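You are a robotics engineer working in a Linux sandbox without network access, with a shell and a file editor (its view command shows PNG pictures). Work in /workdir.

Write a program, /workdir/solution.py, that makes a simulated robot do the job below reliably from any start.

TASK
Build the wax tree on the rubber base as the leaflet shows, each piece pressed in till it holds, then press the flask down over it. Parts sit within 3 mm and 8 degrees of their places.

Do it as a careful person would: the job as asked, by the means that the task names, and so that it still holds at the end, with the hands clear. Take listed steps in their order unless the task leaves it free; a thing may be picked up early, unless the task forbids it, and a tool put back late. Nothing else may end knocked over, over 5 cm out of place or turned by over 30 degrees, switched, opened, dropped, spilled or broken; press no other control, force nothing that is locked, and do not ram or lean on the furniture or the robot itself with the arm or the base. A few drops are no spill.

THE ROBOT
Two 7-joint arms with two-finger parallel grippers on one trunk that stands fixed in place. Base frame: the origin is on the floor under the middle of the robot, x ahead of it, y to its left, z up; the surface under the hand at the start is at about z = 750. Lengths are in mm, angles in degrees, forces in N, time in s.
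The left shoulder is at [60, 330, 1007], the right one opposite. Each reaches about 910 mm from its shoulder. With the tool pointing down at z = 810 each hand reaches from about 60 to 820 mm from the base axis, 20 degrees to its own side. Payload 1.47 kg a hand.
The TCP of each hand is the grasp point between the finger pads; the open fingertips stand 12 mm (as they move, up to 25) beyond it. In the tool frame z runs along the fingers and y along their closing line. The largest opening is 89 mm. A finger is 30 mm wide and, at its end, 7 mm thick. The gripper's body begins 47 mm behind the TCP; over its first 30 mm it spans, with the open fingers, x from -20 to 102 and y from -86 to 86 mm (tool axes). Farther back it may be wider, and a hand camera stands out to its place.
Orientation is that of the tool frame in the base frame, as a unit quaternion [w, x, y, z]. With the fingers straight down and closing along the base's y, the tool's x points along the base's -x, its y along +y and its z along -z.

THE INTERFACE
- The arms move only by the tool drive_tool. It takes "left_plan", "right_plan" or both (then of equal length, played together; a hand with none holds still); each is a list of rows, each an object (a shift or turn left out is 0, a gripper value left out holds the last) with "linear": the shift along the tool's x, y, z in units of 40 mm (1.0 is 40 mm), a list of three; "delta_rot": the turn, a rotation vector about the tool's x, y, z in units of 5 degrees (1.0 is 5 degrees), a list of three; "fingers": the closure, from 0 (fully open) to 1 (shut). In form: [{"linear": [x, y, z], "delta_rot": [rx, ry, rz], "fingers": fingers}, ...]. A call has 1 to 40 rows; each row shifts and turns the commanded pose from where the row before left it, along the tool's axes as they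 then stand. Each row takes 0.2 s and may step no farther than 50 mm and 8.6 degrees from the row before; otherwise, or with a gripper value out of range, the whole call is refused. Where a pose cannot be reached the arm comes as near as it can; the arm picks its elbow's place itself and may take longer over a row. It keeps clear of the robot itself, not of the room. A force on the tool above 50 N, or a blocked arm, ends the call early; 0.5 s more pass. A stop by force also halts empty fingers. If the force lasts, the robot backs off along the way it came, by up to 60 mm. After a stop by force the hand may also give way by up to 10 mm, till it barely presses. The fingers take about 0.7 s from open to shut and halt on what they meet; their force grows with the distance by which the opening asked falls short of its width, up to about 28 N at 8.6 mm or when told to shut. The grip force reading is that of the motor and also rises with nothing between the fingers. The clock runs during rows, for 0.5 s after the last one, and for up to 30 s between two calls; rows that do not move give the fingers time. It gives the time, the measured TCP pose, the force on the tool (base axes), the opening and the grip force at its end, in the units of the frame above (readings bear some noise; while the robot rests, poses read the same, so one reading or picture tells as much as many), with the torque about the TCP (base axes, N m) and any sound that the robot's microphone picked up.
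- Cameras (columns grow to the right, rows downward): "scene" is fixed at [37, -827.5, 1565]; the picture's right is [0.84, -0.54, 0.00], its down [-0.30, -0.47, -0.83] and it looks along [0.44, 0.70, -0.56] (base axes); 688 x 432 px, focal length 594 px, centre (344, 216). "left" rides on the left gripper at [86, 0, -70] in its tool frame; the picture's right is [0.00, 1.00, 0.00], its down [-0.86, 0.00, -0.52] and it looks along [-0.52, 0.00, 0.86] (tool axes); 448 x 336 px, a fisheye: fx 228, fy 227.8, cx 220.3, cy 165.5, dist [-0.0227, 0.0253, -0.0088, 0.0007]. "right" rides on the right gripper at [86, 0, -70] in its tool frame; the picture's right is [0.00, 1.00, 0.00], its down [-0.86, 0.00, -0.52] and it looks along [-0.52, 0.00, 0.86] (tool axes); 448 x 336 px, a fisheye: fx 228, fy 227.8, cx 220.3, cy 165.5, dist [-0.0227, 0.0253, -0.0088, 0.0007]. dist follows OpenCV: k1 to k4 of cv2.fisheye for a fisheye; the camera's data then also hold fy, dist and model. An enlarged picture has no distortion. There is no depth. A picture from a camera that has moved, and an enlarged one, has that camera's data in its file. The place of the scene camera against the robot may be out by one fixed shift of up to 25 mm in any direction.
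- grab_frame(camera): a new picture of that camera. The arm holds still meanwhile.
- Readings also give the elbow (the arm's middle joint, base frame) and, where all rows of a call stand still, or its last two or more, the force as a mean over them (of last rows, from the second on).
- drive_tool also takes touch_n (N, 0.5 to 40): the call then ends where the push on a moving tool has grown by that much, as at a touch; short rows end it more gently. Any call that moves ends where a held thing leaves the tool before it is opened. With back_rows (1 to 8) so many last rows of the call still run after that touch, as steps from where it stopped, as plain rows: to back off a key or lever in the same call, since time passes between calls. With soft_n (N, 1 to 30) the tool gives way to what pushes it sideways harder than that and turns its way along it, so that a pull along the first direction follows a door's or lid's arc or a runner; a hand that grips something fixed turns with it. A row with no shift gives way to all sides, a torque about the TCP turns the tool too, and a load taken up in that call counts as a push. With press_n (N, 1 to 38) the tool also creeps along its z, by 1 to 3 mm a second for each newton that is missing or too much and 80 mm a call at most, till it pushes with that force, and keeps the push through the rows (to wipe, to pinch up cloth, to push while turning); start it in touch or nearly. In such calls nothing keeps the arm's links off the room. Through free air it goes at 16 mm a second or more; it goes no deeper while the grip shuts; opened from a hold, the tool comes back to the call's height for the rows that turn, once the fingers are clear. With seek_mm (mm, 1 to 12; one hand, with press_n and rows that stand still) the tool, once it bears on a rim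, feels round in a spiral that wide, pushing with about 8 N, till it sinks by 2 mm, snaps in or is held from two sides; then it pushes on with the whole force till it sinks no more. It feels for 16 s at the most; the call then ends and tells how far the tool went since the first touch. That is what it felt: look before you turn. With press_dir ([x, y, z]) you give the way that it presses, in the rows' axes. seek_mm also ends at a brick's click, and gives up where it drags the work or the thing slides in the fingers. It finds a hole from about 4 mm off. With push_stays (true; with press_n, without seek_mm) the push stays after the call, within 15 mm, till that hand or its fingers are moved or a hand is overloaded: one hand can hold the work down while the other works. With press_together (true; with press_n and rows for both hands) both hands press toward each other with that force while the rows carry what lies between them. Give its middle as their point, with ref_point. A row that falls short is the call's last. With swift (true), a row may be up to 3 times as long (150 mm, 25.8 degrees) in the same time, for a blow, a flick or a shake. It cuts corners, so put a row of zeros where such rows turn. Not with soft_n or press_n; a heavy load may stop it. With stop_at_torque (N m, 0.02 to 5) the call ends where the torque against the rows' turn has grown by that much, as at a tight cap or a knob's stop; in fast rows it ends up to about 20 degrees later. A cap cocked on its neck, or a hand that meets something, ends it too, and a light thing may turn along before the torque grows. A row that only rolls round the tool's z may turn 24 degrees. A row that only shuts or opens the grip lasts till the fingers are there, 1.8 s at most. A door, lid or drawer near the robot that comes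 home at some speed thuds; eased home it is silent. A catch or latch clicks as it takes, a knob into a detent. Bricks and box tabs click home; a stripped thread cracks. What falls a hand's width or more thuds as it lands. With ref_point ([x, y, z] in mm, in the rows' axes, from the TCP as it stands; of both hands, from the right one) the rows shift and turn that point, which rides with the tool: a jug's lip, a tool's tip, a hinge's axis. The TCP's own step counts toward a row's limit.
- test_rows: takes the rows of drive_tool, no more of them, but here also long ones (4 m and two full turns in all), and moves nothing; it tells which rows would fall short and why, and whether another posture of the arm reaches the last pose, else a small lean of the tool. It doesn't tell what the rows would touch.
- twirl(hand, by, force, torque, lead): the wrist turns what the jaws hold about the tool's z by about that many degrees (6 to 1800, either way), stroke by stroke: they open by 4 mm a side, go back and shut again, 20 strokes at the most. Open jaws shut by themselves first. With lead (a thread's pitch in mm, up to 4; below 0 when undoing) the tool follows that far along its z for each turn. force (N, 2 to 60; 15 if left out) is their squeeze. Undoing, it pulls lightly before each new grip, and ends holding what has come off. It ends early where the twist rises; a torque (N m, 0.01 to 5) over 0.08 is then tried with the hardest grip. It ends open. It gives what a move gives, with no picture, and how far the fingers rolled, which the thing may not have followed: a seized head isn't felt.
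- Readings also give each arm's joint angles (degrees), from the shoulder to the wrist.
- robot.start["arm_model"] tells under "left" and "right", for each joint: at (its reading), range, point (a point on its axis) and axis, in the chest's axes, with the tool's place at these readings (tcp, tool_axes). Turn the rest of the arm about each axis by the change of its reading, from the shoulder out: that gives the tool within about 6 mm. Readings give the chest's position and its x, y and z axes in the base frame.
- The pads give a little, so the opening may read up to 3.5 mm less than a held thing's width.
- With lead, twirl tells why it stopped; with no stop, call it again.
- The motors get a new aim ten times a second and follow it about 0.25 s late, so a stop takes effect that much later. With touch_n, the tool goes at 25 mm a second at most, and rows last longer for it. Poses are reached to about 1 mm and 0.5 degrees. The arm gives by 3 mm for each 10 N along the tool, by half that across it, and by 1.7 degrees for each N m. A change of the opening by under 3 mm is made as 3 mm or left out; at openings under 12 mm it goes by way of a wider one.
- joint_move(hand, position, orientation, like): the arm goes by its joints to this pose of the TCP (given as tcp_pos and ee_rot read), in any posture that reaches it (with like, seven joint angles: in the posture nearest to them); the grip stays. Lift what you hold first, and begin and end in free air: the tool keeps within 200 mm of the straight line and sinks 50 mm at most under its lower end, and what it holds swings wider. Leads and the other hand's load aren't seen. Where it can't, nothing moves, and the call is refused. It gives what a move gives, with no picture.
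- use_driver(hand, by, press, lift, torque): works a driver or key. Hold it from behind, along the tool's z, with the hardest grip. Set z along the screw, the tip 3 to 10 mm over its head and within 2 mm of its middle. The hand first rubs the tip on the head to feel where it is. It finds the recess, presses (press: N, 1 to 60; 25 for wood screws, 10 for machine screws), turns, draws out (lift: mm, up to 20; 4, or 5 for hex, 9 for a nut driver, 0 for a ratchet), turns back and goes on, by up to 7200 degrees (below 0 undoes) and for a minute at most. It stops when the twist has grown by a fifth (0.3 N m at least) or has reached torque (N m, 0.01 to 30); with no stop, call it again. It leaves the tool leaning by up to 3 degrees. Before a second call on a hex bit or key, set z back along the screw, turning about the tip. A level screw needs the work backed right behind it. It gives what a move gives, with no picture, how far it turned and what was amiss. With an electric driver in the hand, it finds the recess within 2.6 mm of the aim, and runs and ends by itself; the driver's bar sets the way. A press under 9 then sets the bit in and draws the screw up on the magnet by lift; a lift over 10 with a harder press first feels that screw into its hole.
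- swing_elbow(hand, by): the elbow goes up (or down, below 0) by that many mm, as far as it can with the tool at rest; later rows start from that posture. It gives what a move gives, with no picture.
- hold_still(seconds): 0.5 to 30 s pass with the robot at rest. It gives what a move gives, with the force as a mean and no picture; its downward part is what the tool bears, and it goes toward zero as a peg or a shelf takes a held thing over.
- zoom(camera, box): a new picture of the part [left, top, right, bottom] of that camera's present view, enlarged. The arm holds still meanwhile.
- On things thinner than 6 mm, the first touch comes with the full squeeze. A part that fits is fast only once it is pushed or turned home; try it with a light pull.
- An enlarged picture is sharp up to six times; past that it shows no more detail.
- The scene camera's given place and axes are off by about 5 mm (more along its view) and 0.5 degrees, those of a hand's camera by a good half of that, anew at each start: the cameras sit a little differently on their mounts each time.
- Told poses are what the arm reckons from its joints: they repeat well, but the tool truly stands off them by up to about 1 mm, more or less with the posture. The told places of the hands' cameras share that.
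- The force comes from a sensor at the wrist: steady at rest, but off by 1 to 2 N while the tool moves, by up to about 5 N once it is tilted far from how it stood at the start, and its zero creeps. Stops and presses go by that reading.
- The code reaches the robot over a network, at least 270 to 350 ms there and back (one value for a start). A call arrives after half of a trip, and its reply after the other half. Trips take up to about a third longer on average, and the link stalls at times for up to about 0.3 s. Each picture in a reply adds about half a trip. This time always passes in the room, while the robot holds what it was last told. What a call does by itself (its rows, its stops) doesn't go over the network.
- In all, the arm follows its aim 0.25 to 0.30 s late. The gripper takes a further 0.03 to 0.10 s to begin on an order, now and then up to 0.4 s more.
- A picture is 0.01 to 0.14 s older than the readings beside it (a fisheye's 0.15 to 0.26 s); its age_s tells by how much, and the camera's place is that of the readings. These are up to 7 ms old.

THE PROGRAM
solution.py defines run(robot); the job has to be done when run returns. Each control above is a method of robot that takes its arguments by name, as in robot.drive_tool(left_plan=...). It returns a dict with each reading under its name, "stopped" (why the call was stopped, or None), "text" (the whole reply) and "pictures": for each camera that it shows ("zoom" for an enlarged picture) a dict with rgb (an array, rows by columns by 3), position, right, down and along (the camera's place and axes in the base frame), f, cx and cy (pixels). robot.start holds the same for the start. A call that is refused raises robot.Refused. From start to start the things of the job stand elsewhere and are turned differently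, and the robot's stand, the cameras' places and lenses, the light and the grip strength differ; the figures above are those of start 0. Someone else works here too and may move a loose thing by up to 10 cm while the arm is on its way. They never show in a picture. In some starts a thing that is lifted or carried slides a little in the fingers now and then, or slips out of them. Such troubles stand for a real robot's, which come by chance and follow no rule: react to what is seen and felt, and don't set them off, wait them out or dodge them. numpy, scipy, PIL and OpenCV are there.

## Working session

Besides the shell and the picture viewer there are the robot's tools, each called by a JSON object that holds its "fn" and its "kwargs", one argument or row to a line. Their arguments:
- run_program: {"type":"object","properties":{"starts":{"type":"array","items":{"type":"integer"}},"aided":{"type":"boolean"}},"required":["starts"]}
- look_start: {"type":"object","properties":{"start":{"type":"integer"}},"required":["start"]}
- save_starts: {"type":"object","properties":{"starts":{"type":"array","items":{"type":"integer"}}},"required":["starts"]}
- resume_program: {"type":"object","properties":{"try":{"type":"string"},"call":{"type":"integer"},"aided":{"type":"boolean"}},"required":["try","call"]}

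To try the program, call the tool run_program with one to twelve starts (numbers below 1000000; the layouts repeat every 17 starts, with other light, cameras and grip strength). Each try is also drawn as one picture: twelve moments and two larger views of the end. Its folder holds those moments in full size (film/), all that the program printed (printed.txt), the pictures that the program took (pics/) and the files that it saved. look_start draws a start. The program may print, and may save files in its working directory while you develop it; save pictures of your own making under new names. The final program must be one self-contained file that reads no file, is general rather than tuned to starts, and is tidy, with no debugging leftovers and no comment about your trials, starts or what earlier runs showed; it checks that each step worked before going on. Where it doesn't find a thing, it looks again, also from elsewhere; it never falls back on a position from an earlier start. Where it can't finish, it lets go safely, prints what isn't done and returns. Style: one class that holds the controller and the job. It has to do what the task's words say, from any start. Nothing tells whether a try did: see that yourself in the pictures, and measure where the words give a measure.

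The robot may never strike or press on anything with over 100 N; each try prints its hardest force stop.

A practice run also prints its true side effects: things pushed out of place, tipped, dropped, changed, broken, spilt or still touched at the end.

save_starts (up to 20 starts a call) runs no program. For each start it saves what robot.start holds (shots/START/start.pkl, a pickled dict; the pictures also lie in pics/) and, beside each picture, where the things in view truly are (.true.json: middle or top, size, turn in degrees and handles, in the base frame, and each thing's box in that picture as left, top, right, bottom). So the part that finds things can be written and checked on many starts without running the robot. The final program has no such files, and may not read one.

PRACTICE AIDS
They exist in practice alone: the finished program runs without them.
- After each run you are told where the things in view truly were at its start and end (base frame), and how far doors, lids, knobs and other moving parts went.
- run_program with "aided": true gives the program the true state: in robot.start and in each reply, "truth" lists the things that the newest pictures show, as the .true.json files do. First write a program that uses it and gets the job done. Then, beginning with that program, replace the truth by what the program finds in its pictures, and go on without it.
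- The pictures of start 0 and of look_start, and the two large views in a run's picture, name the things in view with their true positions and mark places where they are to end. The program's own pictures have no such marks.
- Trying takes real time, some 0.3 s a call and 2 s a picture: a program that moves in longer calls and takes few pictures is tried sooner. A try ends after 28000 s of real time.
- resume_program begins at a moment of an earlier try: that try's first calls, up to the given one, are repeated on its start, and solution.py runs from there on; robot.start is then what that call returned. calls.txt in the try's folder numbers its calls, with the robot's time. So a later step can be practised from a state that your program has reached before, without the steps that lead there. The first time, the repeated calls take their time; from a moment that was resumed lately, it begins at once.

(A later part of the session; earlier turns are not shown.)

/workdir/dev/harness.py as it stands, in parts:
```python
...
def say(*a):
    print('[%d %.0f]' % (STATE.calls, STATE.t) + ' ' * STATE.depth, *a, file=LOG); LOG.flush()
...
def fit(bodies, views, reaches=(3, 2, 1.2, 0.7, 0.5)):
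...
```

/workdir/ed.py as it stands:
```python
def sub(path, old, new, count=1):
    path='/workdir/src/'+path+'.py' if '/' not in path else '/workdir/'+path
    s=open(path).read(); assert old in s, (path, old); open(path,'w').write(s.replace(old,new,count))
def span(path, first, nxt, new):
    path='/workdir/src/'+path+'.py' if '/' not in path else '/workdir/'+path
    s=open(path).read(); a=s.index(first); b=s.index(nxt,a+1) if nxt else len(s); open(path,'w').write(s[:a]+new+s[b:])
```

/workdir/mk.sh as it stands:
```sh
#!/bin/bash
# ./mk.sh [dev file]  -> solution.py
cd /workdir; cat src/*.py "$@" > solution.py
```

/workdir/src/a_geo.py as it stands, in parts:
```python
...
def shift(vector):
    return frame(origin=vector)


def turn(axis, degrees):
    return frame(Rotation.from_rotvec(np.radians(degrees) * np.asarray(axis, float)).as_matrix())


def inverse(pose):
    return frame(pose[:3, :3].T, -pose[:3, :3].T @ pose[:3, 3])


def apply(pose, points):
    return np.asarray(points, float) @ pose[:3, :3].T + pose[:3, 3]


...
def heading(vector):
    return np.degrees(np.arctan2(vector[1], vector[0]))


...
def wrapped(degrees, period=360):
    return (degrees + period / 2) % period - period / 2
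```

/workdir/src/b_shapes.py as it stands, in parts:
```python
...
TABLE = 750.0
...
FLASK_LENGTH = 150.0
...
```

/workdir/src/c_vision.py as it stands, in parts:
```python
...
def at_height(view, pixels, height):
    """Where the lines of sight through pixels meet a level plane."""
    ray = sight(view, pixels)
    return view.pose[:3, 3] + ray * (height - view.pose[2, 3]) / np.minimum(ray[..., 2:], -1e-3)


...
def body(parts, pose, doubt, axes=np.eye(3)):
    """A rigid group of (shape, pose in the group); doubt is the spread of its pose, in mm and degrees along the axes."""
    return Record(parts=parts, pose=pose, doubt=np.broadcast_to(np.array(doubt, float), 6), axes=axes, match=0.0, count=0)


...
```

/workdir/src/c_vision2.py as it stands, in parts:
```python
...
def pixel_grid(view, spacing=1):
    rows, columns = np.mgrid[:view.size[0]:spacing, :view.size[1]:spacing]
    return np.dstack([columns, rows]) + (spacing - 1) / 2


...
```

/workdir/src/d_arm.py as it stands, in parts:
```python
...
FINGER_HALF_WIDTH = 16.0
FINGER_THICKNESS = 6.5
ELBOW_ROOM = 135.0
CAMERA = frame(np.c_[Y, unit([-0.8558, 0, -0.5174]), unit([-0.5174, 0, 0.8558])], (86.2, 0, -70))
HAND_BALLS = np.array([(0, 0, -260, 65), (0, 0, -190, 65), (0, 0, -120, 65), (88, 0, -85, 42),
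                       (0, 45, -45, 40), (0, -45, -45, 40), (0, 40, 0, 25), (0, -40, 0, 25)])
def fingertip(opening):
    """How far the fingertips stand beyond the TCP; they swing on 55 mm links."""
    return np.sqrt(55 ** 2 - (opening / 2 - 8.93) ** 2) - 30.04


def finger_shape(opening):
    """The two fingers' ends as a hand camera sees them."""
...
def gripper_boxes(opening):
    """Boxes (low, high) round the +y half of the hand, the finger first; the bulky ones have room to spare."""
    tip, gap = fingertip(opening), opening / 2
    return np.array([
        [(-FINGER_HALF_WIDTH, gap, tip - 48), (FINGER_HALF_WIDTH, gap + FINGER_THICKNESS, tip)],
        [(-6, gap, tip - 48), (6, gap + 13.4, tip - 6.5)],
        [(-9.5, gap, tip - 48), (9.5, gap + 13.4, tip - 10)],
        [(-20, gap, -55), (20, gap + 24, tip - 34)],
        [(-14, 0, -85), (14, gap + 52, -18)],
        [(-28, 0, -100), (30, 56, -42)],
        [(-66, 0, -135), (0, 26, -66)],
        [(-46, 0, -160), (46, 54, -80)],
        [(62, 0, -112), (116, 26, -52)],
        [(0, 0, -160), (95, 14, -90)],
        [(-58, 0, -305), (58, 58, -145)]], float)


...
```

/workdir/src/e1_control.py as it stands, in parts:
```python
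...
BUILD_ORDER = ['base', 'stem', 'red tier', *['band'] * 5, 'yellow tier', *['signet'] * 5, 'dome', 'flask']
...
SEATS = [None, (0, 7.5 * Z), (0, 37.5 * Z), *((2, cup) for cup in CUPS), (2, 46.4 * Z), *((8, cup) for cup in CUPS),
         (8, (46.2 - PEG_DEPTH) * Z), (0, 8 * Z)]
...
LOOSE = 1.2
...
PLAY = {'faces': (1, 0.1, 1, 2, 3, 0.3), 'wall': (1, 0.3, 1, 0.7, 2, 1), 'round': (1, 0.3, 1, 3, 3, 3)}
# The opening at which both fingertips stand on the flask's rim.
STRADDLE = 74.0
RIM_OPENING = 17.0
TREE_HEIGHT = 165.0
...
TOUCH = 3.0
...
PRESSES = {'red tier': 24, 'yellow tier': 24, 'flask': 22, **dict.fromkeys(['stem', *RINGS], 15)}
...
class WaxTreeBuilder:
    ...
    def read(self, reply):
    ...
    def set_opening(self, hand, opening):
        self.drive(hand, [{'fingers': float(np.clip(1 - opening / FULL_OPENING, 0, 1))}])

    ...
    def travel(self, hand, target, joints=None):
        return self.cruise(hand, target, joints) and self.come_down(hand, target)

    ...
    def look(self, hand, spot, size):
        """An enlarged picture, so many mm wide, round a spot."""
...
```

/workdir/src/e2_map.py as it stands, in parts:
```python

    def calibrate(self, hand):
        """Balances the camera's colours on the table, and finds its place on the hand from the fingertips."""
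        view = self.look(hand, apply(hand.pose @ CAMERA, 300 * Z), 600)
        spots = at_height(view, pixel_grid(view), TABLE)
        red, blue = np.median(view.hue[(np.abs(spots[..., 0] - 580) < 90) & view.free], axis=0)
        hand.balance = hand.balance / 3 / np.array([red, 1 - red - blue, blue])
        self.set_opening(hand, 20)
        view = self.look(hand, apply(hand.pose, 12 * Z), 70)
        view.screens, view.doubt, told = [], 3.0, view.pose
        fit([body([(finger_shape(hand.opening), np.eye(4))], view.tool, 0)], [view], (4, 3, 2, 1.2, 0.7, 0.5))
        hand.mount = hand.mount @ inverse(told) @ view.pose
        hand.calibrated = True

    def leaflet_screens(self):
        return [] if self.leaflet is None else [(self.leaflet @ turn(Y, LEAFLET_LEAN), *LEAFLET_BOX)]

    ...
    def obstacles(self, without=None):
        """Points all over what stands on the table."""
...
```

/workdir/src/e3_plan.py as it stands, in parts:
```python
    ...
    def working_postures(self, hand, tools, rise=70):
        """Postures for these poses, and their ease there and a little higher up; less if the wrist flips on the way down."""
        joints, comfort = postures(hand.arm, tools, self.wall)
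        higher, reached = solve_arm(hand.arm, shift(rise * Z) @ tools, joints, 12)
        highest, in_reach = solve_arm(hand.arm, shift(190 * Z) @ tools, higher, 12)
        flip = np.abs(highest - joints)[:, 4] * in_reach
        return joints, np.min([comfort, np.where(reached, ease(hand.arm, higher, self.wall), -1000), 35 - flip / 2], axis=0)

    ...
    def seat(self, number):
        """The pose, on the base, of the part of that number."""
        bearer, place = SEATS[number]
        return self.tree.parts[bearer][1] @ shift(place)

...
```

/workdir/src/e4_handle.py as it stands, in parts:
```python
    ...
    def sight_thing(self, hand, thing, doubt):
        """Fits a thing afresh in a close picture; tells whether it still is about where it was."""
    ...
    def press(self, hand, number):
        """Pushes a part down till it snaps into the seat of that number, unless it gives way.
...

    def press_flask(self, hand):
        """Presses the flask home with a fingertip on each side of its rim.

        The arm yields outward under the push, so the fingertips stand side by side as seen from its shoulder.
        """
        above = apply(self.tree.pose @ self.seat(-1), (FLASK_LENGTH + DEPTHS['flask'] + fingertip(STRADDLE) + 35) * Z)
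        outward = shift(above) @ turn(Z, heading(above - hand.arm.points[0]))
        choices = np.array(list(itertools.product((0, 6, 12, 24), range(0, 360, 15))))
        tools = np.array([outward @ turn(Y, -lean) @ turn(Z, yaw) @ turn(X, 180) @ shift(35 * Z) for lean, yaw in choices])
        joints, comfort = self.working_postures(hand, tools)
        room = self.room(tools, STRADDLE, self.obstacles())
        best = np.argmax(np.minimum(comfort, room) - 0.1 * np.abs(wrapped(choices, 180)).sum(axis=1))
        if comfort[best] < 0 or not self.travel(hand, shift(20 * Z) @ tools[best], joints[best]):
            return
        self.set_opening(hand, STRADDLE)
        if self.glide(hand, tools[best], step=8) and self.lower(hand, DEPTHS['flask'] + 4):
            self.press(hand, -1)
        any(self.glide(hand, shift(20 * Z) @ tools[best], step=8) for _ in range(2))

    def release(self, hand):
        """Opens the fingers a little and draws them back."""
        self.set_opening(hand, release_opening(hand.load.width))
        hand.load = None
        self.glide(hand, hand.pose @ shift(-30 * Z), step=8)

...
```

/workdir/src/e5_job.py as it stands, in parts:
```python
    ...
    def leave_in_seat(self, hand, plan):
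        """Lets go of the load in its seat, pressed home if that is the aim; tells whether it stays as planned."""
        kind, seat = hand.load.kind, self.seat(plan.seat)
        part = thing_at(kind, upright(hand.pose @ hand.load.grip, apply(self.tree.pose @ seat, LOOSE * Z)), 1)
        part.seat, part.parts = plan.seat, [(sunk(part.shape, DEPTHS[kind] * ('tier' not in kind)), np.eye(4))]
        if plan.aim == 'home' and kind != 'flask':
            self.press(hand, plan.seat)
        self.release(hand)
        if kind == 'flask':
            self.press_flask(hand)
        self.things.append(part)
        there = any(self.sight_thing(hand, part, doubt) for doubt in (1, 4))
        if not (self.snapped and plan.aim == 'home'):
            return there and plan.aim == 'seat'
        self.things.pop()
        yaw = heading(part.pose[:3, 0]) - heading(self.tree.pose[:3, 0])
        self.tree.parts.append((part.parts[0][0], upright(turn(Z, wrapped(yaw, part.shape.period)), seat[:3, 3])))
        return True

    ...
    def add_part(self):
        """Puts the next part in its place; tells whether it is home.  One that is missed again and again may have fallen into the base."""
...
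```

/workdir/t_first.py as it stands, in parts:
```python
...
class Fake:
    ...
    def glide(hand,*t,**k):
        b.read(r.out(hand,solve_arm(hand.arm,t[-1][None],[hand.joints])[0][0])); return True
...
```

```bash
cd /workdir; cat > /tmp/e.py <<'E'
from ed import *
sub('e1_control',"""# The opening at which both fingertips stand on the flask's rim.
STRADDLE = 74.0
""","""# The openings at which the fingertips dip into the flask's mouth, and at which they fill it.
DIPPING = 50.0
SPREAD = 65.0
""")
sub('d_arm',"""FINGER_THICKNESS = 6.5
""","""FINGER_THICKNESS = 6.5
# So far behind its tip a ridge begins on a finger's back.
RIDGE = 6.5
""")
sub('d_arm',"(6, gap + 13.4, tip - 6.5)","(6, gap + 13.4, tip - RIDGE)")
span('e4_handle','    def press_flask(self, hand):','    def release(self, hand):','''    def press_flask(self, hand):
        """Presses the flask home with the fingers' ridges on its rim; their tips, inside its mouth, keep them from sliding off."""
        mouth = apply(self.tree.pose @ self.seat(-1), (FLASK_LENGTH + LOOSE) * Z)
        outward, on_rim = shift(mouth) @ turn(Z, heading(mouth - hand.arm.points[0])), shift((RIDGE - fingertip(SPREAD)) * Z)
        choices = np.array(list(itertools.product((0, 6, 12, 18, 24), range(0, 360, 15))))
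        tools = np.array([outward @ turn(Y, -lean) @ turn(Z, yaw) @ turn(X, 180) @ on_rim for lean, yaw in choices])
        joints, comfort = self.working_postures(hand, tools)
        room = self.room(shift(25 * Z) @ tools, SPREAD, self.obstacles())
        best = np.argmax(np.minimum(comfort, room) - 0.1 * np.abs(wrapped(choices, 180)).sum(axis=1))
        above = shift(40 * Z) @ tools[best]
        if comfort[best] < 0 or not self.travel(hand, above, joints[best]):
            return
        self.set_opening(hand, DIPPING)
        if self.glide(hand, shift(2.5 * Z) @ tools[best], step=3, touch_n=TOUCH):
            self.set_opening(hand, SPREAD)
            self.press(hand, -1)
            self.glide(hand, shift(2.5 * Z) @ tools[best], step=3)
            self.set_opening(hand, DIPPING)
        any(self.glide(hand, above, step=8) for _ in range(2))

''')
span('e2_map','    def calibrate(self, hand):','    def leaflet_screens(self):','''    def balance_colours(self, hand):
        """Makes the table grey to the hand's camera."""
        view = self.look(hand, apply(hand.pose @ CAMERA, 300 * Z), 600)
        spots = at_height(view, pixel_grid(view), TABLE)
        red, blue = np.median(view.hue[(np.abs(spots[..., 0] - 580) < 90) & view.free], axis=0)
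        hand.balance = hand.balance / 3 / np.array([red, 1 - red - blue, blue])

    def calibrate(self, hand):
        """Finds the camera's place on the hand from the fingertips; as dark things may lie behind them, the best fit so far counts."""
        self.set_opening(hand, 20)
        view = self.look(hand, apply(hand.pose, 12 * Z), 70)
        fingers, told = body([(finger_shape(hand.opening), np.eye(4))], view.tool, 0), view.tool @ CAMERA
        for down, along in itertools.product((0, -3, 3), (0, -5, 5)):
            view.screens, view.doubt, view.pose = [], 3.5, told @ shift((0, down, along))
            fit([fingers], [view], (4, 3, 2, 1.2, 0.7, 0.5))
            if fingers.match > hand.mount_match:
                hand.mount, hand.mount_match = inverse(told) @ view.pose, fingers.match

''') if False else None
E
grep -n "def calibrate" src/*.py; sed -i "s/^''') if False else None/''')/; s/span('e2_map','    def calibrate/span('$(basename $(grep -l 'def calibrate' src/*.py) .py)','    def calibrate/" /tmp/e.py
cat >> /tmp/e.py <<'E'
sub('e2_map',"""                if not hand.calibrated:
                    self.calibrate(hand)
""","""                if not hand.mount_match:
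                    self.balance_colours(hand)
                if hand.mount_match < FINGER_MATCH:
                    self.calibrate(hand)
""")
sub('e1_control',"calibrated=False, load=None","mount_match=0.0, load=None")
sub('e1_control',"TREE_MATCH = 0.4\n","FINGER_MATCH = 0.66\nTREE_MATCH = 0.4\n")
sub('e5_job','''        """Does the job as far as it can be done, and leaves the hands empty and clear."""
''','''        """Does the job as far as it can be done, and leaves the hands empty and clear."""
        self.raise_elbow(self.hands[0])
''')
sub('e1_control','''    def park(self, hand):''','''    def raise_elbow(self, hand):
        """Takes an elbow that sticks out sideways away from the wall, with the tool at rest."""
        with contextlib.suppress(self.robot.Refused):
            self.read(self.robot.swing_elbow(hand=hand.name, by=150))

    def park(self, hand):''')
sub('a_geo','import itertools','import contextlib\nimport itertools')
E
PYTHONPATH=.:$PYTHONPATH python3 /tmp/e.py; grep -n STRADDLE src/*.py; head -20 src/a_geo.py; cat src/e3_plan.py
```

```text
src/e2_map.py:2:    def calibrate(self, hand):
"""Builds the wax tree of the leaflet on its rubber base and presses the flask down over it.

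The hands' cameras map the table by fitting the parts' outlines to their pictures.  Each part is then taken with a
grasp that is checked for room and reach, lined up over its seat while the other hand's camera watches, and pressed
in till it is heard to snap.  A part that lies badly is first moved, or stood loosely in a seat and taken anew.
"""
import contextlib
import itertools
from types import SimpleNamespace as Record

import cv2
import numpy as np
from scipy.linalg import block_diag
from scipy.spatial import ConvexHull, cKDTree
from scipy.spatial.transform import Rotation

X, Y, Z = np.eye(3)


# ---------------------------------------------------------------- poses (4 x 4 matrices, mm)

    # ------------------------------------------------------------ planning

    def plan(self, thing, goals, choose=grasps):
        """The best hand and grasp to take a thing from where it lies to one of the goal poses; None if there is none."""
        ways = choose(thing)
        if not (ways and len(goals)):
            return None
        tools = np.array([way.tool for way in ways])
        others, own = self.obstacles(without=thing), apply(thing.pose, thing.shape.skin)
        stages = [shift(rise * Z) @ tools @ shift(-back * Z) for back, rise in ((0, 0), (15, 0), (35, 0), (45, 40))]
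        room = self.swept_room(stages, ways[0].opening, np.vstack([others, own]))
        usable = np.flatnonzero((room > LEAST_ROOM) & (clearance(tools, ways[0].width + 2, own) > 0))
        options, snags = [], self.snags_at(middle(thing))
        for hand in self.hands if len(usable) else []:
            taking, comfort = self.working_postures(hand, tools[usable])
            merit = np.array([ways[index].merit for index in usable]) + room_merit(room[usable])
            merit += self.random.uniform(0, min(1.5 * snags, 4), len(merit))
            option = self.placing(hand, thing.kind, inverse(thing.pose) @ tools[usable], ways[0].width, goals, others, merit, comfort)
            if option:
                options.append(Record(**vars(option), grasp=ways[usable[option.index]], choose=choose, taking=taking[option.index]))
        return max(options, key=lambda option: option.merit + 1.5 * option.hand.side + self.random.uniform(0, 4 * snags), default=None)

    def snags_at(self, spot):
        """How often something has failed at a spot; the more often, the more the next plan is left to chance."""
        return sum(np.linalg.norm(spot - other) < 25 for other in self.snags)

    def placing(self, hand, kind, holds, width, goals, points, merit=(0,), comfort=(90,)):
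        """The best of the ways to bring a part, with the tool at one of these holds on it, to one of the goals."""
        hold, goal = (index.ravel() for index in np.indices((len(holds), len(goals))))
        places = goals[goal] @ holds[hold]
        fitting = (places[:, 2, 2] < 0.05) & (places[:, 2, 0] > -0.55) & (np.take(comfort, hold) >= LEAST_EASE)
        hold, goal, places = hold[fitting], goal[fitting], places[fitting]
        if not len(places):
            return None
        room = self.swept_room([places, shift(12 * Z) @ places, places @ shift(-15 * Z)], release_opening(width), points)
        merit = np.take(merit, hold) + room_merit(room)
        ranked = np.flatnonzero(room > LEAST_ROOM)
        ranked = ranked[np.argsort(-merit[ranked], kind='stable')]
        for batch in (ranked[first:first + 120] for first in range(0, len(ranked), 120)):
            joints, easy = self.working_postures(hand, places[batch], 170 if kind == 'flask' else 70)
            easy = np.minimum(easy, np.take(comfort, hold[batch]))
            total = np.where(easy >= LEAST_EASE, merit[batch] + 0.3 * np.minimum(easy, 15), -np.inf)
            if np.isfinite(total.max()):
                best = batch[total.argmax()]
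                return Record(hand=hand, index=hold[best], goal=goals[goal[best]], putting=joints[total.argmax()], merit=total.max())
        return None

    def swept_room(self, stages, opening, points):
        """The least room that each tool pose has over the stages of its way."""
        least = np.full(len(stages[0]), np.inf)
        for tools in stages:
            free = least > 0
            if free.any():
                least[free] = np.minimum(least[free], self.room(tools[free], opening, points))
        return least

    def working_postures(self, hand, tools, rise=70):
        """Postures for these poses, and their ease there and a little higher up; less if the wrist flips on the way down."""
        joints, comfort = postures(hand.arm, tools, self.wall)
        higher, reached = solve_arm(hand.arm, shift(rise * Z) @ tools, joints, 12)
        highest, in_reach = solve_arm(hand.arm, shift(190 * Z) @ tools, higher, 12)
        flip = np.abs(highest - joints)[:, 4] * in_reach
        return joints, np.min([comfort, np.where(reached, ease(hand.arm, higher, self.wall), -1000), 35 - flip / 2], axis=0)

    def ease_of_taking(self, tools, opening, points):
        """For each tool pose how easily one of the hands gets there; the one farther from the tree is only a makeshift."""
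        near = min(self.hands, key=lambda hand: np.linalg.norm(hand.arm.points[0] - self.tree.pose[:3, 3]))
        comfort = np.maximum(self.working_postures(near, tools)[1], np.minimum(self.working_postures(self.other(near), tools)[1], 5))
        return np.minimum(comfort, 10 * self.room(tools, opening, points))

    def ease_from_above(self, spot, yaws):
        """For each yaw how easily a hand comes down on a spot with its fingers closing along that yaw."""
        pitches = np.array([0, 15, 30] * 2)
        tools = np.array([shift(spot) @ turn(Z, yaw + side) @ turn(Y, pitch) @ turn(Y, 180)
                          for yaw in yaws for side, pitch in zip([90] * 3 + [-90] * 3, pitches)])
        comfort = np.max([self.working_postures(hand, tools)[1] + 2 * hand.side for hand in self.hands], axis=0)
        comfort = np.minimum(comfort, self.room(tools, 20, np.zeros((1, 3)), 30))
        return (np.minimum(comfort, 15).reshape(len(yaws), -1) - 0.1 * pitches).max(axis=1)

    def best_heading(self):
        """The heading of the tree that is nearest to the leaflet's and has all its cups within easy reach."""
        yaws = np.arange(-90, 90, 10)
        comfort = np.min([self.ease_from_above(apply(self.tree.pose, cup + 135 * Z), yaws) for cup in CUPS], axis=0)
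        return yaws[np.argmax(comfort - 0.03 * np.abs(yaws))]

    def seat(self, number):
        """The pose, on the base, of the part of that number."""
        bearer, place = SEATS[number]
        return self.tree.parts[bearer][1] @ shift(place)

    def seats(self, number, period):
        """The poses of a part in the seat of that number, turned by each multiple of the period."""
        return np.array([self.tree.pose @ self.seat(number) @ turn(Z, yaw) for yaw in range(0, 360, period)])

    def rests(self, kind, number, least_room):
        """The poses in which a part may be left loosely in a seat, to be taken again from above with that much room."""
        goals = shift((8 if kind == 'stem' else 2.2) * Z) @ self.seats(number, 15)
        if kind not in RINGS:
            return goals
        ways = top_grasps(thing_at(kind, shift(LOOSE * Z), 0), *FACES[kind], (90,), (0,), (0, -4, 4, -8, 8))
        tools, points = (self.seats(number, 15)[:, None] @ np.array([way.tool for way in ways])).reshape(-1, 4, 4), self.obstacles()
        taking, leaving = (self.room(tools, opening, points).reshape(len(goals), -1)
                           for opening in (ways[0].opening, release_opening(ways[0].width)))
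        home = np.where(goals[:, :3, 0] @ goals[0, :3, 0] > 0, 0, len(goals) // 2)
        comfort = self.ease_from_above(goals[0, :3, 3] + 45 * Z, [heading(goal[:3, 0]) for goal in goals])
        return goals[(comfort >= min(comfort.max() - 2, 8)) & np.any((taking > least_room) & (leaving[home] > min(least_room, 1)), axis=1)]

    def routes(self, thing):
        """The moves that bring a thing on, the best first: their aim, seat, grasps and goal poses."""
        kind, number = thing.kind, len(self.tree.parts)
        if stands(thing):
            homes = self.seats(number, max(thing.shape.period, 15))
            if thing.seat == number:
                yield 'home', number, grasps, homes[[np.argmax(homes[:, :3, 0] @ thing.pose[:3, 0])]]
            yield 'home', number, grasps, homes
        if thing.seat:
            return
        if self.snags_at(middle(thing)) % 3 == 2 and not stands(thing):
            yield 'table', None, rough_grasps, self.free_places(thing)
        spares = [later for later in range(len(SEATS) - 1, number, -1) if SEATS[later][0] == SEATS[number][0] and kind in RINGS]
        seats = [number] * (kind != 'flask') + [later for later in spares if BUILD_ORDER[later] in RINGS]
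        for least_room, seat in itertools.product((1.6, LEAST_ROOM) if kind in RINGS else (0,), seats):
            for choose in [grasps] + [rough_grasps] * bool(stands(thing)):
                yield 'seat', seat, choose, self.rests(kind, seat, least_room)
        if not (kind in RINGS and stands(thing)):
            for choose in (grasps, rough_grasps, end_grasps, corner_grasps):
                yield 'table', None, choose, self.free_places(thing)

    def route(self, thing):
        """The plan for a thing's next move; None if it has none.  A ring or the stem may first have to be laid flat or drawn out."""
        ring, snags, sweep = thing.kind in RINGS, self.snags_at(middle(thing)), None
        fallen = not (thing.seat or stands(thing) and self.on_board(thing)) if ring else thing.kind == 'stem' and not stands(thing)
        if fallen and ring and on_edge(thing):
            sweep = self.plan_topple(thing) if snags % 2 == stands(thing) else None
        elif fallen and ring and snags % 3 == 2:
            sweep = self.plan_drag(thing)
        if sweep:
            return sweep
        for aim, seat, choose, goals in self.routes(thing):
            plan = self.plan(thing, goals, choose)
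            if plan:
                return Record(**vars(plan), aim=aim, seat=seat, goals=goals)
        if fallen:
            return self.plan_topple(thing) if ring and on_edge(thing) else self.plan_drag(thing)
        return None

    def plan_sweep(self, thing, tools, way, sinking):
        """The best hand and pose to take the fingers along a way, after sinking by so much; None if there is none."""
        stages = [shift(part * way + rise * Z) @ tools for part in np.linspace(0, 1, 5) for rise in (0, 30, 60)]
        room = self.swept_room(stages, LEAST_OPENING, self.obstacles(without=thing))
        tools, room, options = tools[room > 0], room[room > 0], []
        for hand in self.hands if len(tools) else []:
            joints, comfort = self.working_postures(hand, tools)
            comfort = np.minimum(comfort, self.working_postures(hand, shift(way) @ tools)[1])
            merit = room_merit(room) + 0.3 * np.minimum(comfort, 15) + self.random.uniform(0, self.snags_at(middle(thing)), len(tools))
            options += [Record(aim='drag', hand=hand, tool=tools[index], way=way, sinking=sinking, taking=joints[index], merit=merit[index])
                        for index in np.flatnonzero(comfort >= LEAST_EASE)]
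        return max(options, key=lambda option: option.merit, default=None)

    def plan_topple(self, ring):
        """A sweep that lays flat a ring that stands on its edge; None if there is none."""
        way = 40 * unit(ring.pose[:3, 0] * [1, 1, 0])
        for tools in (pushers(ring), shift(3 * Z) @ hooks(ring, way)):
            plans = [self.plan_sweep(ring, shift(-side * way / 2) @ tools, side * way, 0) for side in (1, -1)]
            if any(plans):
                return max(filter(None, plans), key=lambda plan: plan.merit)
        return None

    def plan_drag(self, thing):
        """A sweep that drags a lying ring, or rolls the stem, to where there is more room; None if there is none."""
        points = self.obstacles(without=thing)
        yaws = heading(thing.pose[:3, 2]) + np.array([90, -90]) if thing.kind == 'stem' else range(0, 360, 15)
        ways = np.array([apply(turn(Z, yaw), length * X) for yaw in yaws for length in (40, 70, 100, 140, 180)])
        paths = apply(thing.pose, RING_CENTRE * Z) + ways[:, None] * np.linspace(0, 1, 25)[:, None]
        gaps = self.gaps(paths, points)
        clear = (gaps.min(axis=1) > min(gaps[0, 0] - 1, 20)) & (paths[:, -1, 0] > min(self.near_edge(), paths[0, 0, 0]))
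        ways, ends = ways[clear], paths[clear, -1]
        merit = [np.mean(self.ease_of_taking(shift(end + 20 * Z) @ DOWNWARD, 28, points) > LEAST_EASE)
                 - np.linalg.norm(end[:2] - WORK_SPOT) / 500 - np.linalg.norm(way) / 1000 for way, end in zip(ways, ends)]
        merit = merit + self.random.uniform(0, 0.1 * self.snags_at(middle(thing)), len(ways))
        plans = (self.plan_sweep(thing, hooks(thing, way), way, HOOKING.get(thing.kind, 10)) for way in ways[np.argsort(-merit)])
        return max(itertools.islice(filter(None, plans), 5), key=lambda plan: plan.merit, default=None)

    def plan_tipping(self):
        """The best hand and way to lift the base by its rim and turn it over above a clear spot; None if there is none."""
        tools, points, options = rim_grasps(self.tree.pose), self.obstacles(), []
        room = np.minimum(self.room(tools, RIM_OPENING, points), self.room(shift(15 * Z) @ tools @ shift(-60 * Z), RIM_OPENING, points))
        tools, room = tools[room > -3], room[room > -3]
        height = max(75 + max(pose[2, 3] + 2 * shape.middle[2] for shape, pose in self.tree.parts), 145)
        spots = np.unique(self.free_places(thing_at('base', self.tree.pose, 1))[:, :3, 3], axis=0)
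        for hand, spot in itertools.product(self.hands if len(tools) else [], spots + height * Z):
            joints, comfort = self.working_postures(hand, tools)
            highs = np.array([frame(tool[:3, :3], spot) for tool in tools]) @ turn(Y, 14)
            there, reached = solve_arm(hand.arm, highs, joints)
            rolls, sense = -180 * np.sign(there[:, 6]), np.sign(hand.arm.axes[6] @ hand.arm.tool[:3, 2])
            comfort = np.min([comfort, *(ease(hand.arm, there + part * np.outer(rolls, np.eye(7)[6]), self.wall) for part in (0, 1)),
                              self.room(highs, RIM_OPENING, points, 30) - 15, 45 - np.abs(there - joints).max(axis=1) / 2], axis=0)
            merit = 2 * np.minimum(room, 2) + 0.2 * np.minimum(comfort, 15) + self.random.uniform(0, 3, len(tools))
            options += [Record(hand=hand, taking=joints[index], merit=merit[index],
                               way=[tools[index], shift((height - 25) * Z) @ tools[index],
                                    *(highs[index] @ turn(Z, part * sense * rolls[index]) for part in (0, 0.5, 1))])
                        for index in np.flatnonzero(reached & (comfort >= LEAST_EASE))]
        return max(options, key=lambda option: option.merit, default=None)

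    def near_edge(self):
        """The least x at which the table is sure to bear a thing."""
        return max(MAP[board_cells(self.wood)][:, 0].min(initial=520) + 30, 380)

    def gaps(self, spots, points):
        """How far spots on the table are from the points and from the leaflet's foot."""
        if self.leaflet is not None:
            points = np.vstack([points, apply(self.leaflet, np.linspace(-Y, Y, 200) * LEAFLET_WIDTH / 2)])
        return cKDTree(points[:, :2]).query(spots[..., :2])[0]

    def free_places(self, thing):
        """Poses of a thing as it lies, or of the flask on end, on clear spots of the table where it is easy to take."""
        points = self.obstacles(without=thing)
        spots = np.array([(x, y, TABLE) for x in np.arange(self.near_edge(), min(660, self.front), 20) for y in range(-200, 330, 20)])
        merit = np.minimum(self.gaps(spots, points), 85) - 0.05 * np.linalg.norm(spots[:, :2] - WORK_SPOT, axis=1)
        merit[np.linalg.norm((spots - middle(thing))[:, :2], axis=1) < 30] -= 25
        poses = FLASK_ENDS if thing.kind == 'flask' else [shift([*-middle(thing)[:2], -lowest(thing)]) @ thing.pose]
        goals = []
        for _ in range(3):
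            spot = spots[merit.argmax()]
            merit[np.linalg.norm(spots - spot, axis=1) < 70] = -np.inf
            goals += [shift(spot) @ turn(Z, yaw) @ pose for yaw in range(0, 360, 30) for pose in poses]
        goals = np.array(goals)
        if thing.kind == 'flask' or stands(thing):
            return goals
        grasp = max(grasps(thing), key=lambda grasp: grasp.merit - 5 * grasp.tool[2, 0])
        comfort = self.ease_of_taking(goals @ inverse(thing.pose) @ grasp.tool, grasp.opening, points)
        return goals[comfort >= min(comfort.max(), 10)]
```

```bash
cd /workdir; cat > /tmp/e.py <<'E'
from ed import *
sub('e4_handle',"def press_flask(self, hand):","def press_flask(self, hand, flask):")
sub('e4_handle',"        mouth = apply(self.tree.pose @ self.seat(-1), (FLASK_LENGTH + LOOSE) * Z)\n",
 "        mouth = np.r_[apply(flask.pose, FLASK_LENGTH * Z)[:2], TABLE + self.seat(-1)[2, 3] + LOOSE + FLASK_LENGTH]\n")
sub('e4_handle',"SPREAD, self.obstacles())","SPREAD, self.obstacles(without=flask))")
sub('e5_job',"""        if kind == 'flask':
            self.press_flask(hand)
        self.things.append(part)
""","""        self.things.append(part)
        for attempt in range(3 * (kind == 'flask')):
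            if not self.snapped and (not attempt or self.sight_thing(hand, part, 2)):
                self.press_flask(hand, part)
""")
E
PYTHONPATH=.:$PYTHONPATH python3 /tmp/e.py; cat > dev/flask.py <<'E'

BUILD_ORDER[1], BUILD_ORDER[-1] = BUILD_ORDER[-1], BUILD_ORDER[1]; SEATS[1] = SEATS[-1]
PRESSES['stem'] = 22
MOST_SNAGS = 3
def experiment(b):
    global SPREAD
    SPREAD = (62., 65., 68.)[int(b.robot.start['left_tcp_pos'][0] * 10) % 3]; say('SPREAD', SPREAD)
    b.raise_elbow(b.hands[0])
    b.add_part(); say('mounts', *['%.2f %s' % (h.mount_match, h.mount[:3, 3]) for h in b.hands]); say('flask', b.add_part())
    for h in b.hands: b.park(h)
E
./mk.sh dev/harness.py dev/flask.py
```

```text
(no output)
```

{"fn": "run_program", "kwargs": {
  "starts": [70,53,36,63,66,68,61,72],
  "aided": true
}}

```text
start 70: the program ran to its end; ended at 295 s after 129 calls; force stops 0; side effects: none; picture: runs/058_start70/film.png
truly, at the start (base frame, mm): rubber sprue base middle [749.0, 255.0, 762.0], turned 171.0 degrees; wax stem middle [608.0, 224.0, 756.0], turned -63.0 degrees; red wax tier middle [565.0, 505.0, 778.0], turned -116.0 degrees; wax band middle [535.0, 124.0, 772.0], turned -90.0 degrees; wax band middle [575.0, 76.0, 772.0], turned -90.0 degrees; wax band middle [615.0, 124.0, 772.0], turned -90.0 degrees; wax band middle [655.0, 76.0, 772.0], turned -90.0 degrees; wax band middle [695.0, 124.0, 772.0], turned -90.0 degrees; yellow wax tier middle [621.0, 399.0, 787.0], turned 151.0 degrees; wax signet middle [613.0, -10.0, 753.0], turned -133.0 degrees; wax signet middle [538.0, 268.0, 753.0], turned 53.0 degrees; wax signet middle [486.0, 72.0, 753.0], turned 125.0 degrees; wax signet middle [493.0, -12.0, 753.0], turned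 -159.0 degrees; wax signet middle [563.0, 200.0, 753.0], turned 164.0 degrees; wax dome middle [552.0, -29.0, 754.0], turned 12.0 degrees; perforated flask middle [819.0, -90.0, 794.0], turned -133.0 degrees
truly, at the end (base frame, mm): rubber sprue base middle [749.0, 256.0, 762.0], turned 171.0 degrees; wax stem middle [608.0, 224.0, 756.0], turned -63.0 degrees; red wax tier middle [565.0, 505.0, 778.0], turned -116.0 degrees; wax band middle [535.0, 124.0, 772.0], turned -90.0 degrees; wax band middle [575.0, 76.0, 772.0], turned -90.0 degrees; wax band middle [615.0, 124.0, 772.0], turned -90.0 degrees; wax band middle [655.0, 76.0, 772.0], turned -90.0 degrees; wax band middle [695.0, 124.0, 772.0], turned -90.0 degrees; yellow wax tier middle [621.0, 399.0, 787.0], turned 151.0 degrees; wax signet middle [613.0, -10.0, 753.0], turned -133.0 degrees; wax signet middle [538.0, 268.0, 753.0], turned 53.0 degrees; wax signet middle [486.0, 72.0, 753.0], turned 125.0 degrees; wax signet middle [493.0, -12.0, 753.0], turned -159.0 degrees; wax signet middle [563.0, 200.0, 753.0], turned 164.0 degrees; wax dome middle [552.0, -29.0, 754.0], turned 12.0 degrees; perforated flask middle [749.0, 256.0, 833.0], turned -28.0 degrees

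start 53: the program ran to its end; ended at 301 s after 132 calls; force stops 0; side effects: none; picture: runs/058_start53/film.png
truly, at the start (base frame, mm): rubber sprue base middle [749.0, 255.0, 762.0], turned 171.0 degrees; wax stem middle [608.0, 224.0, 756.0], turned -63.0 degrees; red wax tier middle [565.0, 505.0, 778.0], turned -116.0 degrees; wax band middle [535.0, 124.0, 772.0], turned -90.0 degrees; wax band middle [575.0, 76.0, 772.0], turned -90.0 degrees; wax band middle [615.0, 124.0, 772.0], turned -90.0 degrees; wax band middle [655.0, 76.0, 772.0], turned -90.0 degrees; yellow wax tier middle [621.0, 399.0, 787.0], turned 151.0 degrees; wax signet middle [613.0, -10.0, 753.0], turned -133.0 degrees; wax signet middle [538.0, 268.0, 753.0], turned 53.0 degrees; wax signet middle [486.0, 72.0, 753.0], turned 125.0 degrees; wax signet middle [493.0, -12.0, 753.0], turned -159.0 degrees; wax signet middle [563.0, 200.0, 753.0], turned 164.0 degrees; wax dome middle [552.0, -29.0, 754.0], turned 12.0 degrees; perforated flask middle [819.0, -90.0, 794.0], turned -133.0 degrees; white order box left lid wing middle [524.0, -311.0, 751.0], turned to 0.0 degrees (shut 90.0, open 0.0)
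truly, at the end (base frame, mm): rubber sprue base middle [749.0, 255.0, 762.0], turned 171.0 degrees; wax stem middle [608.0, 224.0, 756.0], turned -63.0 degrees; red wax tier middle [565.0, 505.0, 778.0], turned -116.0 degrees; wax band middle [535.0, 124.0, 772.0], turned -90.0 degrees; wax band middle [575.0, 76.0, 772.0], turned -90.0 degrees; wax band middle [615.0, 124.0, 772.0], turned -90.0 degrees; wax band middle [655.0, 76.0, 772.0], turned -90.0 degrees; wax band middle [695.0, 124.0, 772.0], turned -90.0 degrees; yellow wax tier middle [621.0, 399.0, 787.0], turned 151.0 degrees; wax signet middle [613.0, -10.0, 753.0], turned -133.0 degrees; wax signet middle [538.0, 268.0, 753.0], turned 53.0 degrees; wax signet middle [486.0, 72.0, 753.0], turned 125.0 degrees; wax signet middle [493.0, -12.0, 753.0], turned -159.0 degrees; wax signet middle [563.0, 200.0, 753.0], turned 164.0 degrees; wax dome middle [552.0, -29.0, 754.0], turned 12.0 degrees; perforated flask middle [749.0, 255.0, 833.0], turned -43.0 degrees
truly, parts that move: white order box left lid wing turns from 90 (shut) to 0 (open) degrees: 0 at the start, 0 to 0 on the way, 0 at the end; white order box lid flap turns from 90 (shut) to 0 (open) degrees: 0 at the start, 0 to 0 on the way, 0 at the end; white order box left side turns from 90 (shut) to 0 (open) degrees: 0 at the start, 0 to 0 on the way, 0 at the end; white order box right lid wing turns from 90 (shut) to 0 (open) degrees: 0 at the start, 0 to 0 on the way, 0 at the end

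start 36: the program ran to its end; ended at 304 s after 131 calls; force stops 0; side effects: none; picture: runs/058_start36/film.png
truly, at the start (base frame, mm): rubber sprue base middle [749.0, 255.0, 762.0], turned 171.0 degrees; wax stem middle [608.0, 224.0, 756.0], turned -63.0 degrees; red wax tier middle [565.0, 505.0, 778.0], turned -116.0 degrees; wax band middle [535.0, 124.0, 772.0], turned -90.0 degrees; wax band middle [575.0, 76.0, 772.0], turned -90.0 degrees; wax band middle [615.0, 124.0, 772.0], turned -90.0 degrees; wax band middle [655.0, 76.0, 772.0], turned -90.0 degrees; wax band middle [695.0, 124.0, 772.0], turned -90.0 degrees; yellow wax tier middle [621.0, 399.0, 787.0], turned 151.0 degrees; wax signet middle [613.0, -10.0, 753.0], turned -133.0 degrees; wax signet middle [538.0, 268.0, 753.0], turned 53.0 degrees; wax signet middle [486.0, 72.0, 753.0], turned 125.0 degrees; wax signet middle [493.0, -12.0, 753.0], turned -159.0 degrees; wax signet middle [563.0, 200.0, 753.0], turned 164.0 degrees; wax dome middle [552.0, -29.0, 754.0], turned 12.0 degrees; perforated flask middle [819.0, -90.0, 794.0], turned -133.0 degrees
truly, at the end (base frame, mm): rubber sprue base middle [749.0, 255.0, 762.0], turned 171.0 degrees; wax stem middle [608.0, 224.0, 756.0], turned -63.0 degrees; red wax tier middle [565.0, 505.0, 778.0], turned -116.0 degrees; wax band middle [535.0, 124.0, 772.0], turned -90.0 degrees; wax band middle [575.0, 76.0, 772.0], turned -90.0 degrees; wax band middle [615.0, 124.0, 772.0], turned -90.0 degrees; wax band middle [655.0, 76.0, 772.0], turned -90.0 degrees; wax band middle [695.0, 124.0, 772.0], turned -90.0 degrees; yellow wax tier middle [621.0, 399.0, 787.0], turned 151.0 degrees; wax signet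 middle [613.0, -10.0, 753.0], turned -133.0 degrees; wax signet middle [538.0, 268.0, 753.0], turned 53.0 degrees; wax signet middle [486.0, 72.0, 753.0], turned 125.0 degrees; wax signet middle [493.0, -12.0, 753.0], turned -159.0 degrees; wax signet middle [563.0, 200.0, 753.0], turned 164.0 degrees; wax dome middle [552.0, -29.0, 754.0], turned 12.0 degrees; perforated flask middle [749.0, 255.0, 833.0], turned -28.0 degrees

start 63: the program ran to its end; ended at 320 s after 144 calls; force stops 0; side effects: none; picture: runs/058_start63/film.png
truly, at the start (base frame, mm): rubber sprue base middle [623.0, 89.0, 762.0], turned -28.0 degrees; wax stem middle [492.0, 370.0, 756.0], turned -167.0 degrees; red wax tier middle [581.0, 210.0, 786.0], turned -160.0 degrees; wax band middle [435.0, -26.0, 772.0], turned -90.0 degrees; wax band middle [475.0, -74.0, 772.0], turned -90.0 degrees; wax band middle [515.0, -26.0, 772.0], turned -90.0 degrees; wax band middle [555.0, -74.0, 772.0], turned -90.0 degrees; wax band middle [595.0, -26.0, 772.0], turned -90.0 degrees; yellow wax tier middle [383.0, 338.0, 773.0], turned -109.0 degrees; wax signet middle [465.0, 106.0, 753.0], turned 44.0 degrees; wax signet middle [381.0, 172.0, 753.0], turned 12.0 degrees; wax signet middle [491.0, 51.0, 753.0], turned 96.0 degrees; wax signet middle [471.0, -147.0, 753.0], turned -94.0 degrees; wax signet middle [390.0, 60.0, 753.0], turned -93.0 degrees; wax dome middle [395.0, 120.0, 754.0], turned 176.0 degrees; perforated flask middle [659.0, -226.0, 794.0], turned -128.0 degrees
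truly, at the end (base frame, mm):

start 66: the program ran to its end; ended at 280 s after 128 calls; force stops 0; side effects: none; picture: runs/058_start66/film.png
truly, at the start (base frame, mm): rubber sprue base middle [377.0, 83.0, 762.0], turned -158.0 degrees; wax stem middle [662.0, 105.0, 756.0], turned 82.0 degrees; red wax tier middle [504.0, 150.0, 778.0], turned -93.0 degrees; wax band middle [353.0, -25.0, 772.0], turned -90.0 degrees; wax band middle [393.0, -73.0, 772.0], turned -90.0 degrees; wax band middle [433.0, -25.0, 772.0], turned -90.0 degrees; wax band middle [473.0, -73.0, 772.0], turned -90.0 degrees; wax band middle [513.0, -25.0, 772.0], turned -90.0 degrees; yellow wax tier middle [310.0, 267.0, 773.0], turned -31.0 degrees; wax signet middle [376.0, -188.0, 753.0], turned 30.0 degrees; wax signet middle [514.0, 64.0, 753.0], turned -56.0 degrees; wax signet middle [461.0, -178.0, 753.0], turned 86.0 degrees; wax signet middle [640.0, -19.0, 753.0], turned -141.0 degrees; wax signet middle [603.0, 178.0, 753.0], turned 108.0 degrees; wax dome middle [642.0, 245.0, 754.0], turned 89.0 degrees; perforated flask middle [605.0, -233.0, 794.0], turned 24.0 degrees
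truly, at the end (base frame, mm):

start 68: the program ran to its end; ended at 288 s after 130 calls; force stops 0; side effects: none; picture: runs/058_start68/film.png
truly, at the start (base frame, mm): rubber sprue base middle [449.0, 167.0, 762.0], turned -129.0 degrees; wax stem middle [558.0, 143.0, 756.0], turned -123.0 degrees; red wax tier middle [628.0, 395.0, 792.0], turned -129.0 degrees; wax band middle [435.0, 24.0, 772.0], turned -90.0 degrees; wax band middle [475.0, -24.0, 772.0], turned -90.0 degrees; wax band middle [515.0, 24.0, 772.0], turned -90.0 degrees; wax band middle [555.0, -24.0, 772.0], turned -90.0 degrees; wax band middle [595.0, 24.0, 772.0], turned -90.0 degrees; yellow wax tier middle [668.0, 202.0, 773.0], turned -43.0 degrees; wax signet middle [691.0, 111.0, 753.0], turned -30.0 degrees; wax signet middle [378.0, 341.0, 753.0], turned 105.0 degrees; wax signet middle [695.0, 44.0, 753.0], turned 95.0 degrees; wax signet middle [397.0, -51.0, 753.0], turned -148.0 degrees; wax signet middle [577.0, 215.0, 753.0], turned 152.0 degrees; wax dome middle [511.0, -55.0, 754.0], turned -112.0 degrees; perforated flask middle [614.0, -151.0, 794.0], turned 53.0 degrees
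truly, at the end (base frame, mm): rubber sprue base middle [450.0, 167.0, 762.0], turned -129.0 degrees; wax stem middle [558.0, 143.0, 756.0], turned -123.0 degrees; red wax tier middle [628.0, 395.0, 792.0], turned -129.0 degrees; wax band middle [435.0, 24.0, 772.0], turned -90.0 degrees; wax band middle [475.0, -24.0, 772.0], turned -90.0 degrees; wax band middle [515.0, 24.0, 772.0], turned -90.0 degrees; wax band middle [555.0, -24.0, 772.0], turned -90.0 degrees; wax band middle [595.0, 24.0, 772.0], turned -90.0 degrees; yellow wax tier middle [668.0, 202.0, 773.0], turned -43.0 degrees; wax signet middle [691.0, 111.0, 753.0], turned -30.0 degrees; wax signet middle [378.0, 341.0, 753.0], turned 105.0 degrees; wax signet middle [695.0, 44.0, 753.0], turned 95.0 degrees; wax signet middle [397.0, -51.0, 753.0], turned -148.0 degrees; wax signet middle [577.0, 215.0, 753.0], turned 152.0 degrees; wax dome middle [511.0, -55.0, 754.0], turned -112.0 degrees; perforated flask middle [450.0, 167.0, 833.0], turned -152.0 degrees

start 61: the program ran to its end; ended at 290 s after 129 calls; force stops 0; side effects: none; picture: runs/058_start61/film.png
truly, at the start (base frame, mm): rubber sprue base middle [717.0, 86.0, 762.0], turned -90.0 degrees; wax stem middle [679.0, 208.0, 756.0], turned 143.0 degrees; red wax tier middle [537.0, 385.0, 784.0], turned -81.0 degrees; wax band middle [584.0, -31.0, 772.0], turned -83.0 degrees; wax band middle [630.0, -74.0, 772.0], turned -83.0 degrees; wax band middle [664.0, -22.0, 772.0], turned -83.0 degrees; wax band middle [709.0, -65.0, 772.0], turned -83.0 degrees; wax band middle [743.0, -12.0, 772.0], turned -83.0 degrees; yellow wax tier middle [746.0, 351.0, 782.0], turned -121.0 degrees; wax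 signet middle [767.0, 198.0, 753.0], turned 47.0 degrees; wax signet middle [742.0, -128.0, 753.0], turned 97.0 degrees; wax signet middle [805.0, -293.0, 753.0], turned 98.0 degrees; wax signet middle [596.0, 188.0, 753.0], turned -139.0 degrees; wax signet middle [510.0, -160.0, 753.0], turned 73.0 degrees; wax dome middle [831.0, 75.0, 754.0], turned 177.0 degrees; perforated flask middle [637.0, -247.0, 794.0], turned -125.0 degrees
truly, at the end (base frame, mm):

start 72: the program ran to its end; ended at 2854 s after 1248 calls; force stops 0; side effects: none; picture: runs/058_start72/film.png
truly, at the start (base frame, mm): rubber sprue base middle [628.0, 33.0, 762.0], turned -95.0 degrees; wax stem middle [429.0, 141.0, 756.0], turned -71.0 degrees; red wax tier middle [415.0, 214.0, 778.0], turned 101.0 degrees; wax band middle [488.0, -70.0, 772.0], turned -95.0 degrees; wax band middle [523.0, -122.0, 772.0], turned -95.0 degrees; wax band middle [568.0, -77.0, 772.0], turned -95.0 degrees; wax band middle [603.0, -129.0, 772.0], turned -95.0 degrees; wax band middle [647.0, -85.0, 772.0], turned -95.0 degrees; yellow wax tier middle [659.0, 360.0, 778.0], turned 12.0 degrees; wax signet middle [432.0, 62.0, 753.0], turned -54.0 degrees; wax signet middle [517.0, 113.0, 753.0], turned 95.0 degrees; wax signet middle [537.0, 11.0, 753.0], turned -30.0 degrees; wax signet middle [461.0, -268.0, 753.0], turned -35.0 degrees; wax signet middle [736.0, 98.0, 753.0], turned 84.0 degrees; wax dome middle [473.0, -196.0, 754.0], turned 137.0 degrees; perforated flask middle [650.0, -258.0, 794.0], turned -138.0 degrees
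truly, at the end (base frame, mm): rubber sprue base middle [628.0, 33.0, 762.0], turned -95.0 degrees; wax stem middle [429.0, 141.0, 756.0], turned -71.0 degrees; red wax tier middle [415.0, 214.0, 778.0], turned 101.0 degrees; wax band middle [488.0, -70.0, 772.0], turned -95.0 degrees; wax band middle [523.0, -122.0, 772.0], turned -95.0 degrees; wax band middle [568.0, -77.0, 772.0], turned -95.0 degrees; wax band middle [603.0, -129.0, 772.0], turned -95.0 degrees; wax band middle [647.0, -85.0, 772.0], turned -95.0 degrees; yellow wax tier middle [659.0, 360.0, 778.0], turned 12.0 degrees; wax signet middle [432.0, 62.0, 753.0], turned -54.0 degrees; wax signet middle [517.0, 113.0, 753.0], turned 95.0 degrees; wax signet middle [537.0, 11.0, 753.0], turned -30.0 degrees; wax signet middle [461.0, -268.0, 753.0], turned -35.0 degrees; wax signet middle [736.0, 98.0, 753.0], turned 84.0 degrees; wax dome middle [473.0, -196.0, 754.0], turned 137.0 degrees; perforated flask middle [565.0, 307.0, 832.0], turned -129.0 degrees
```

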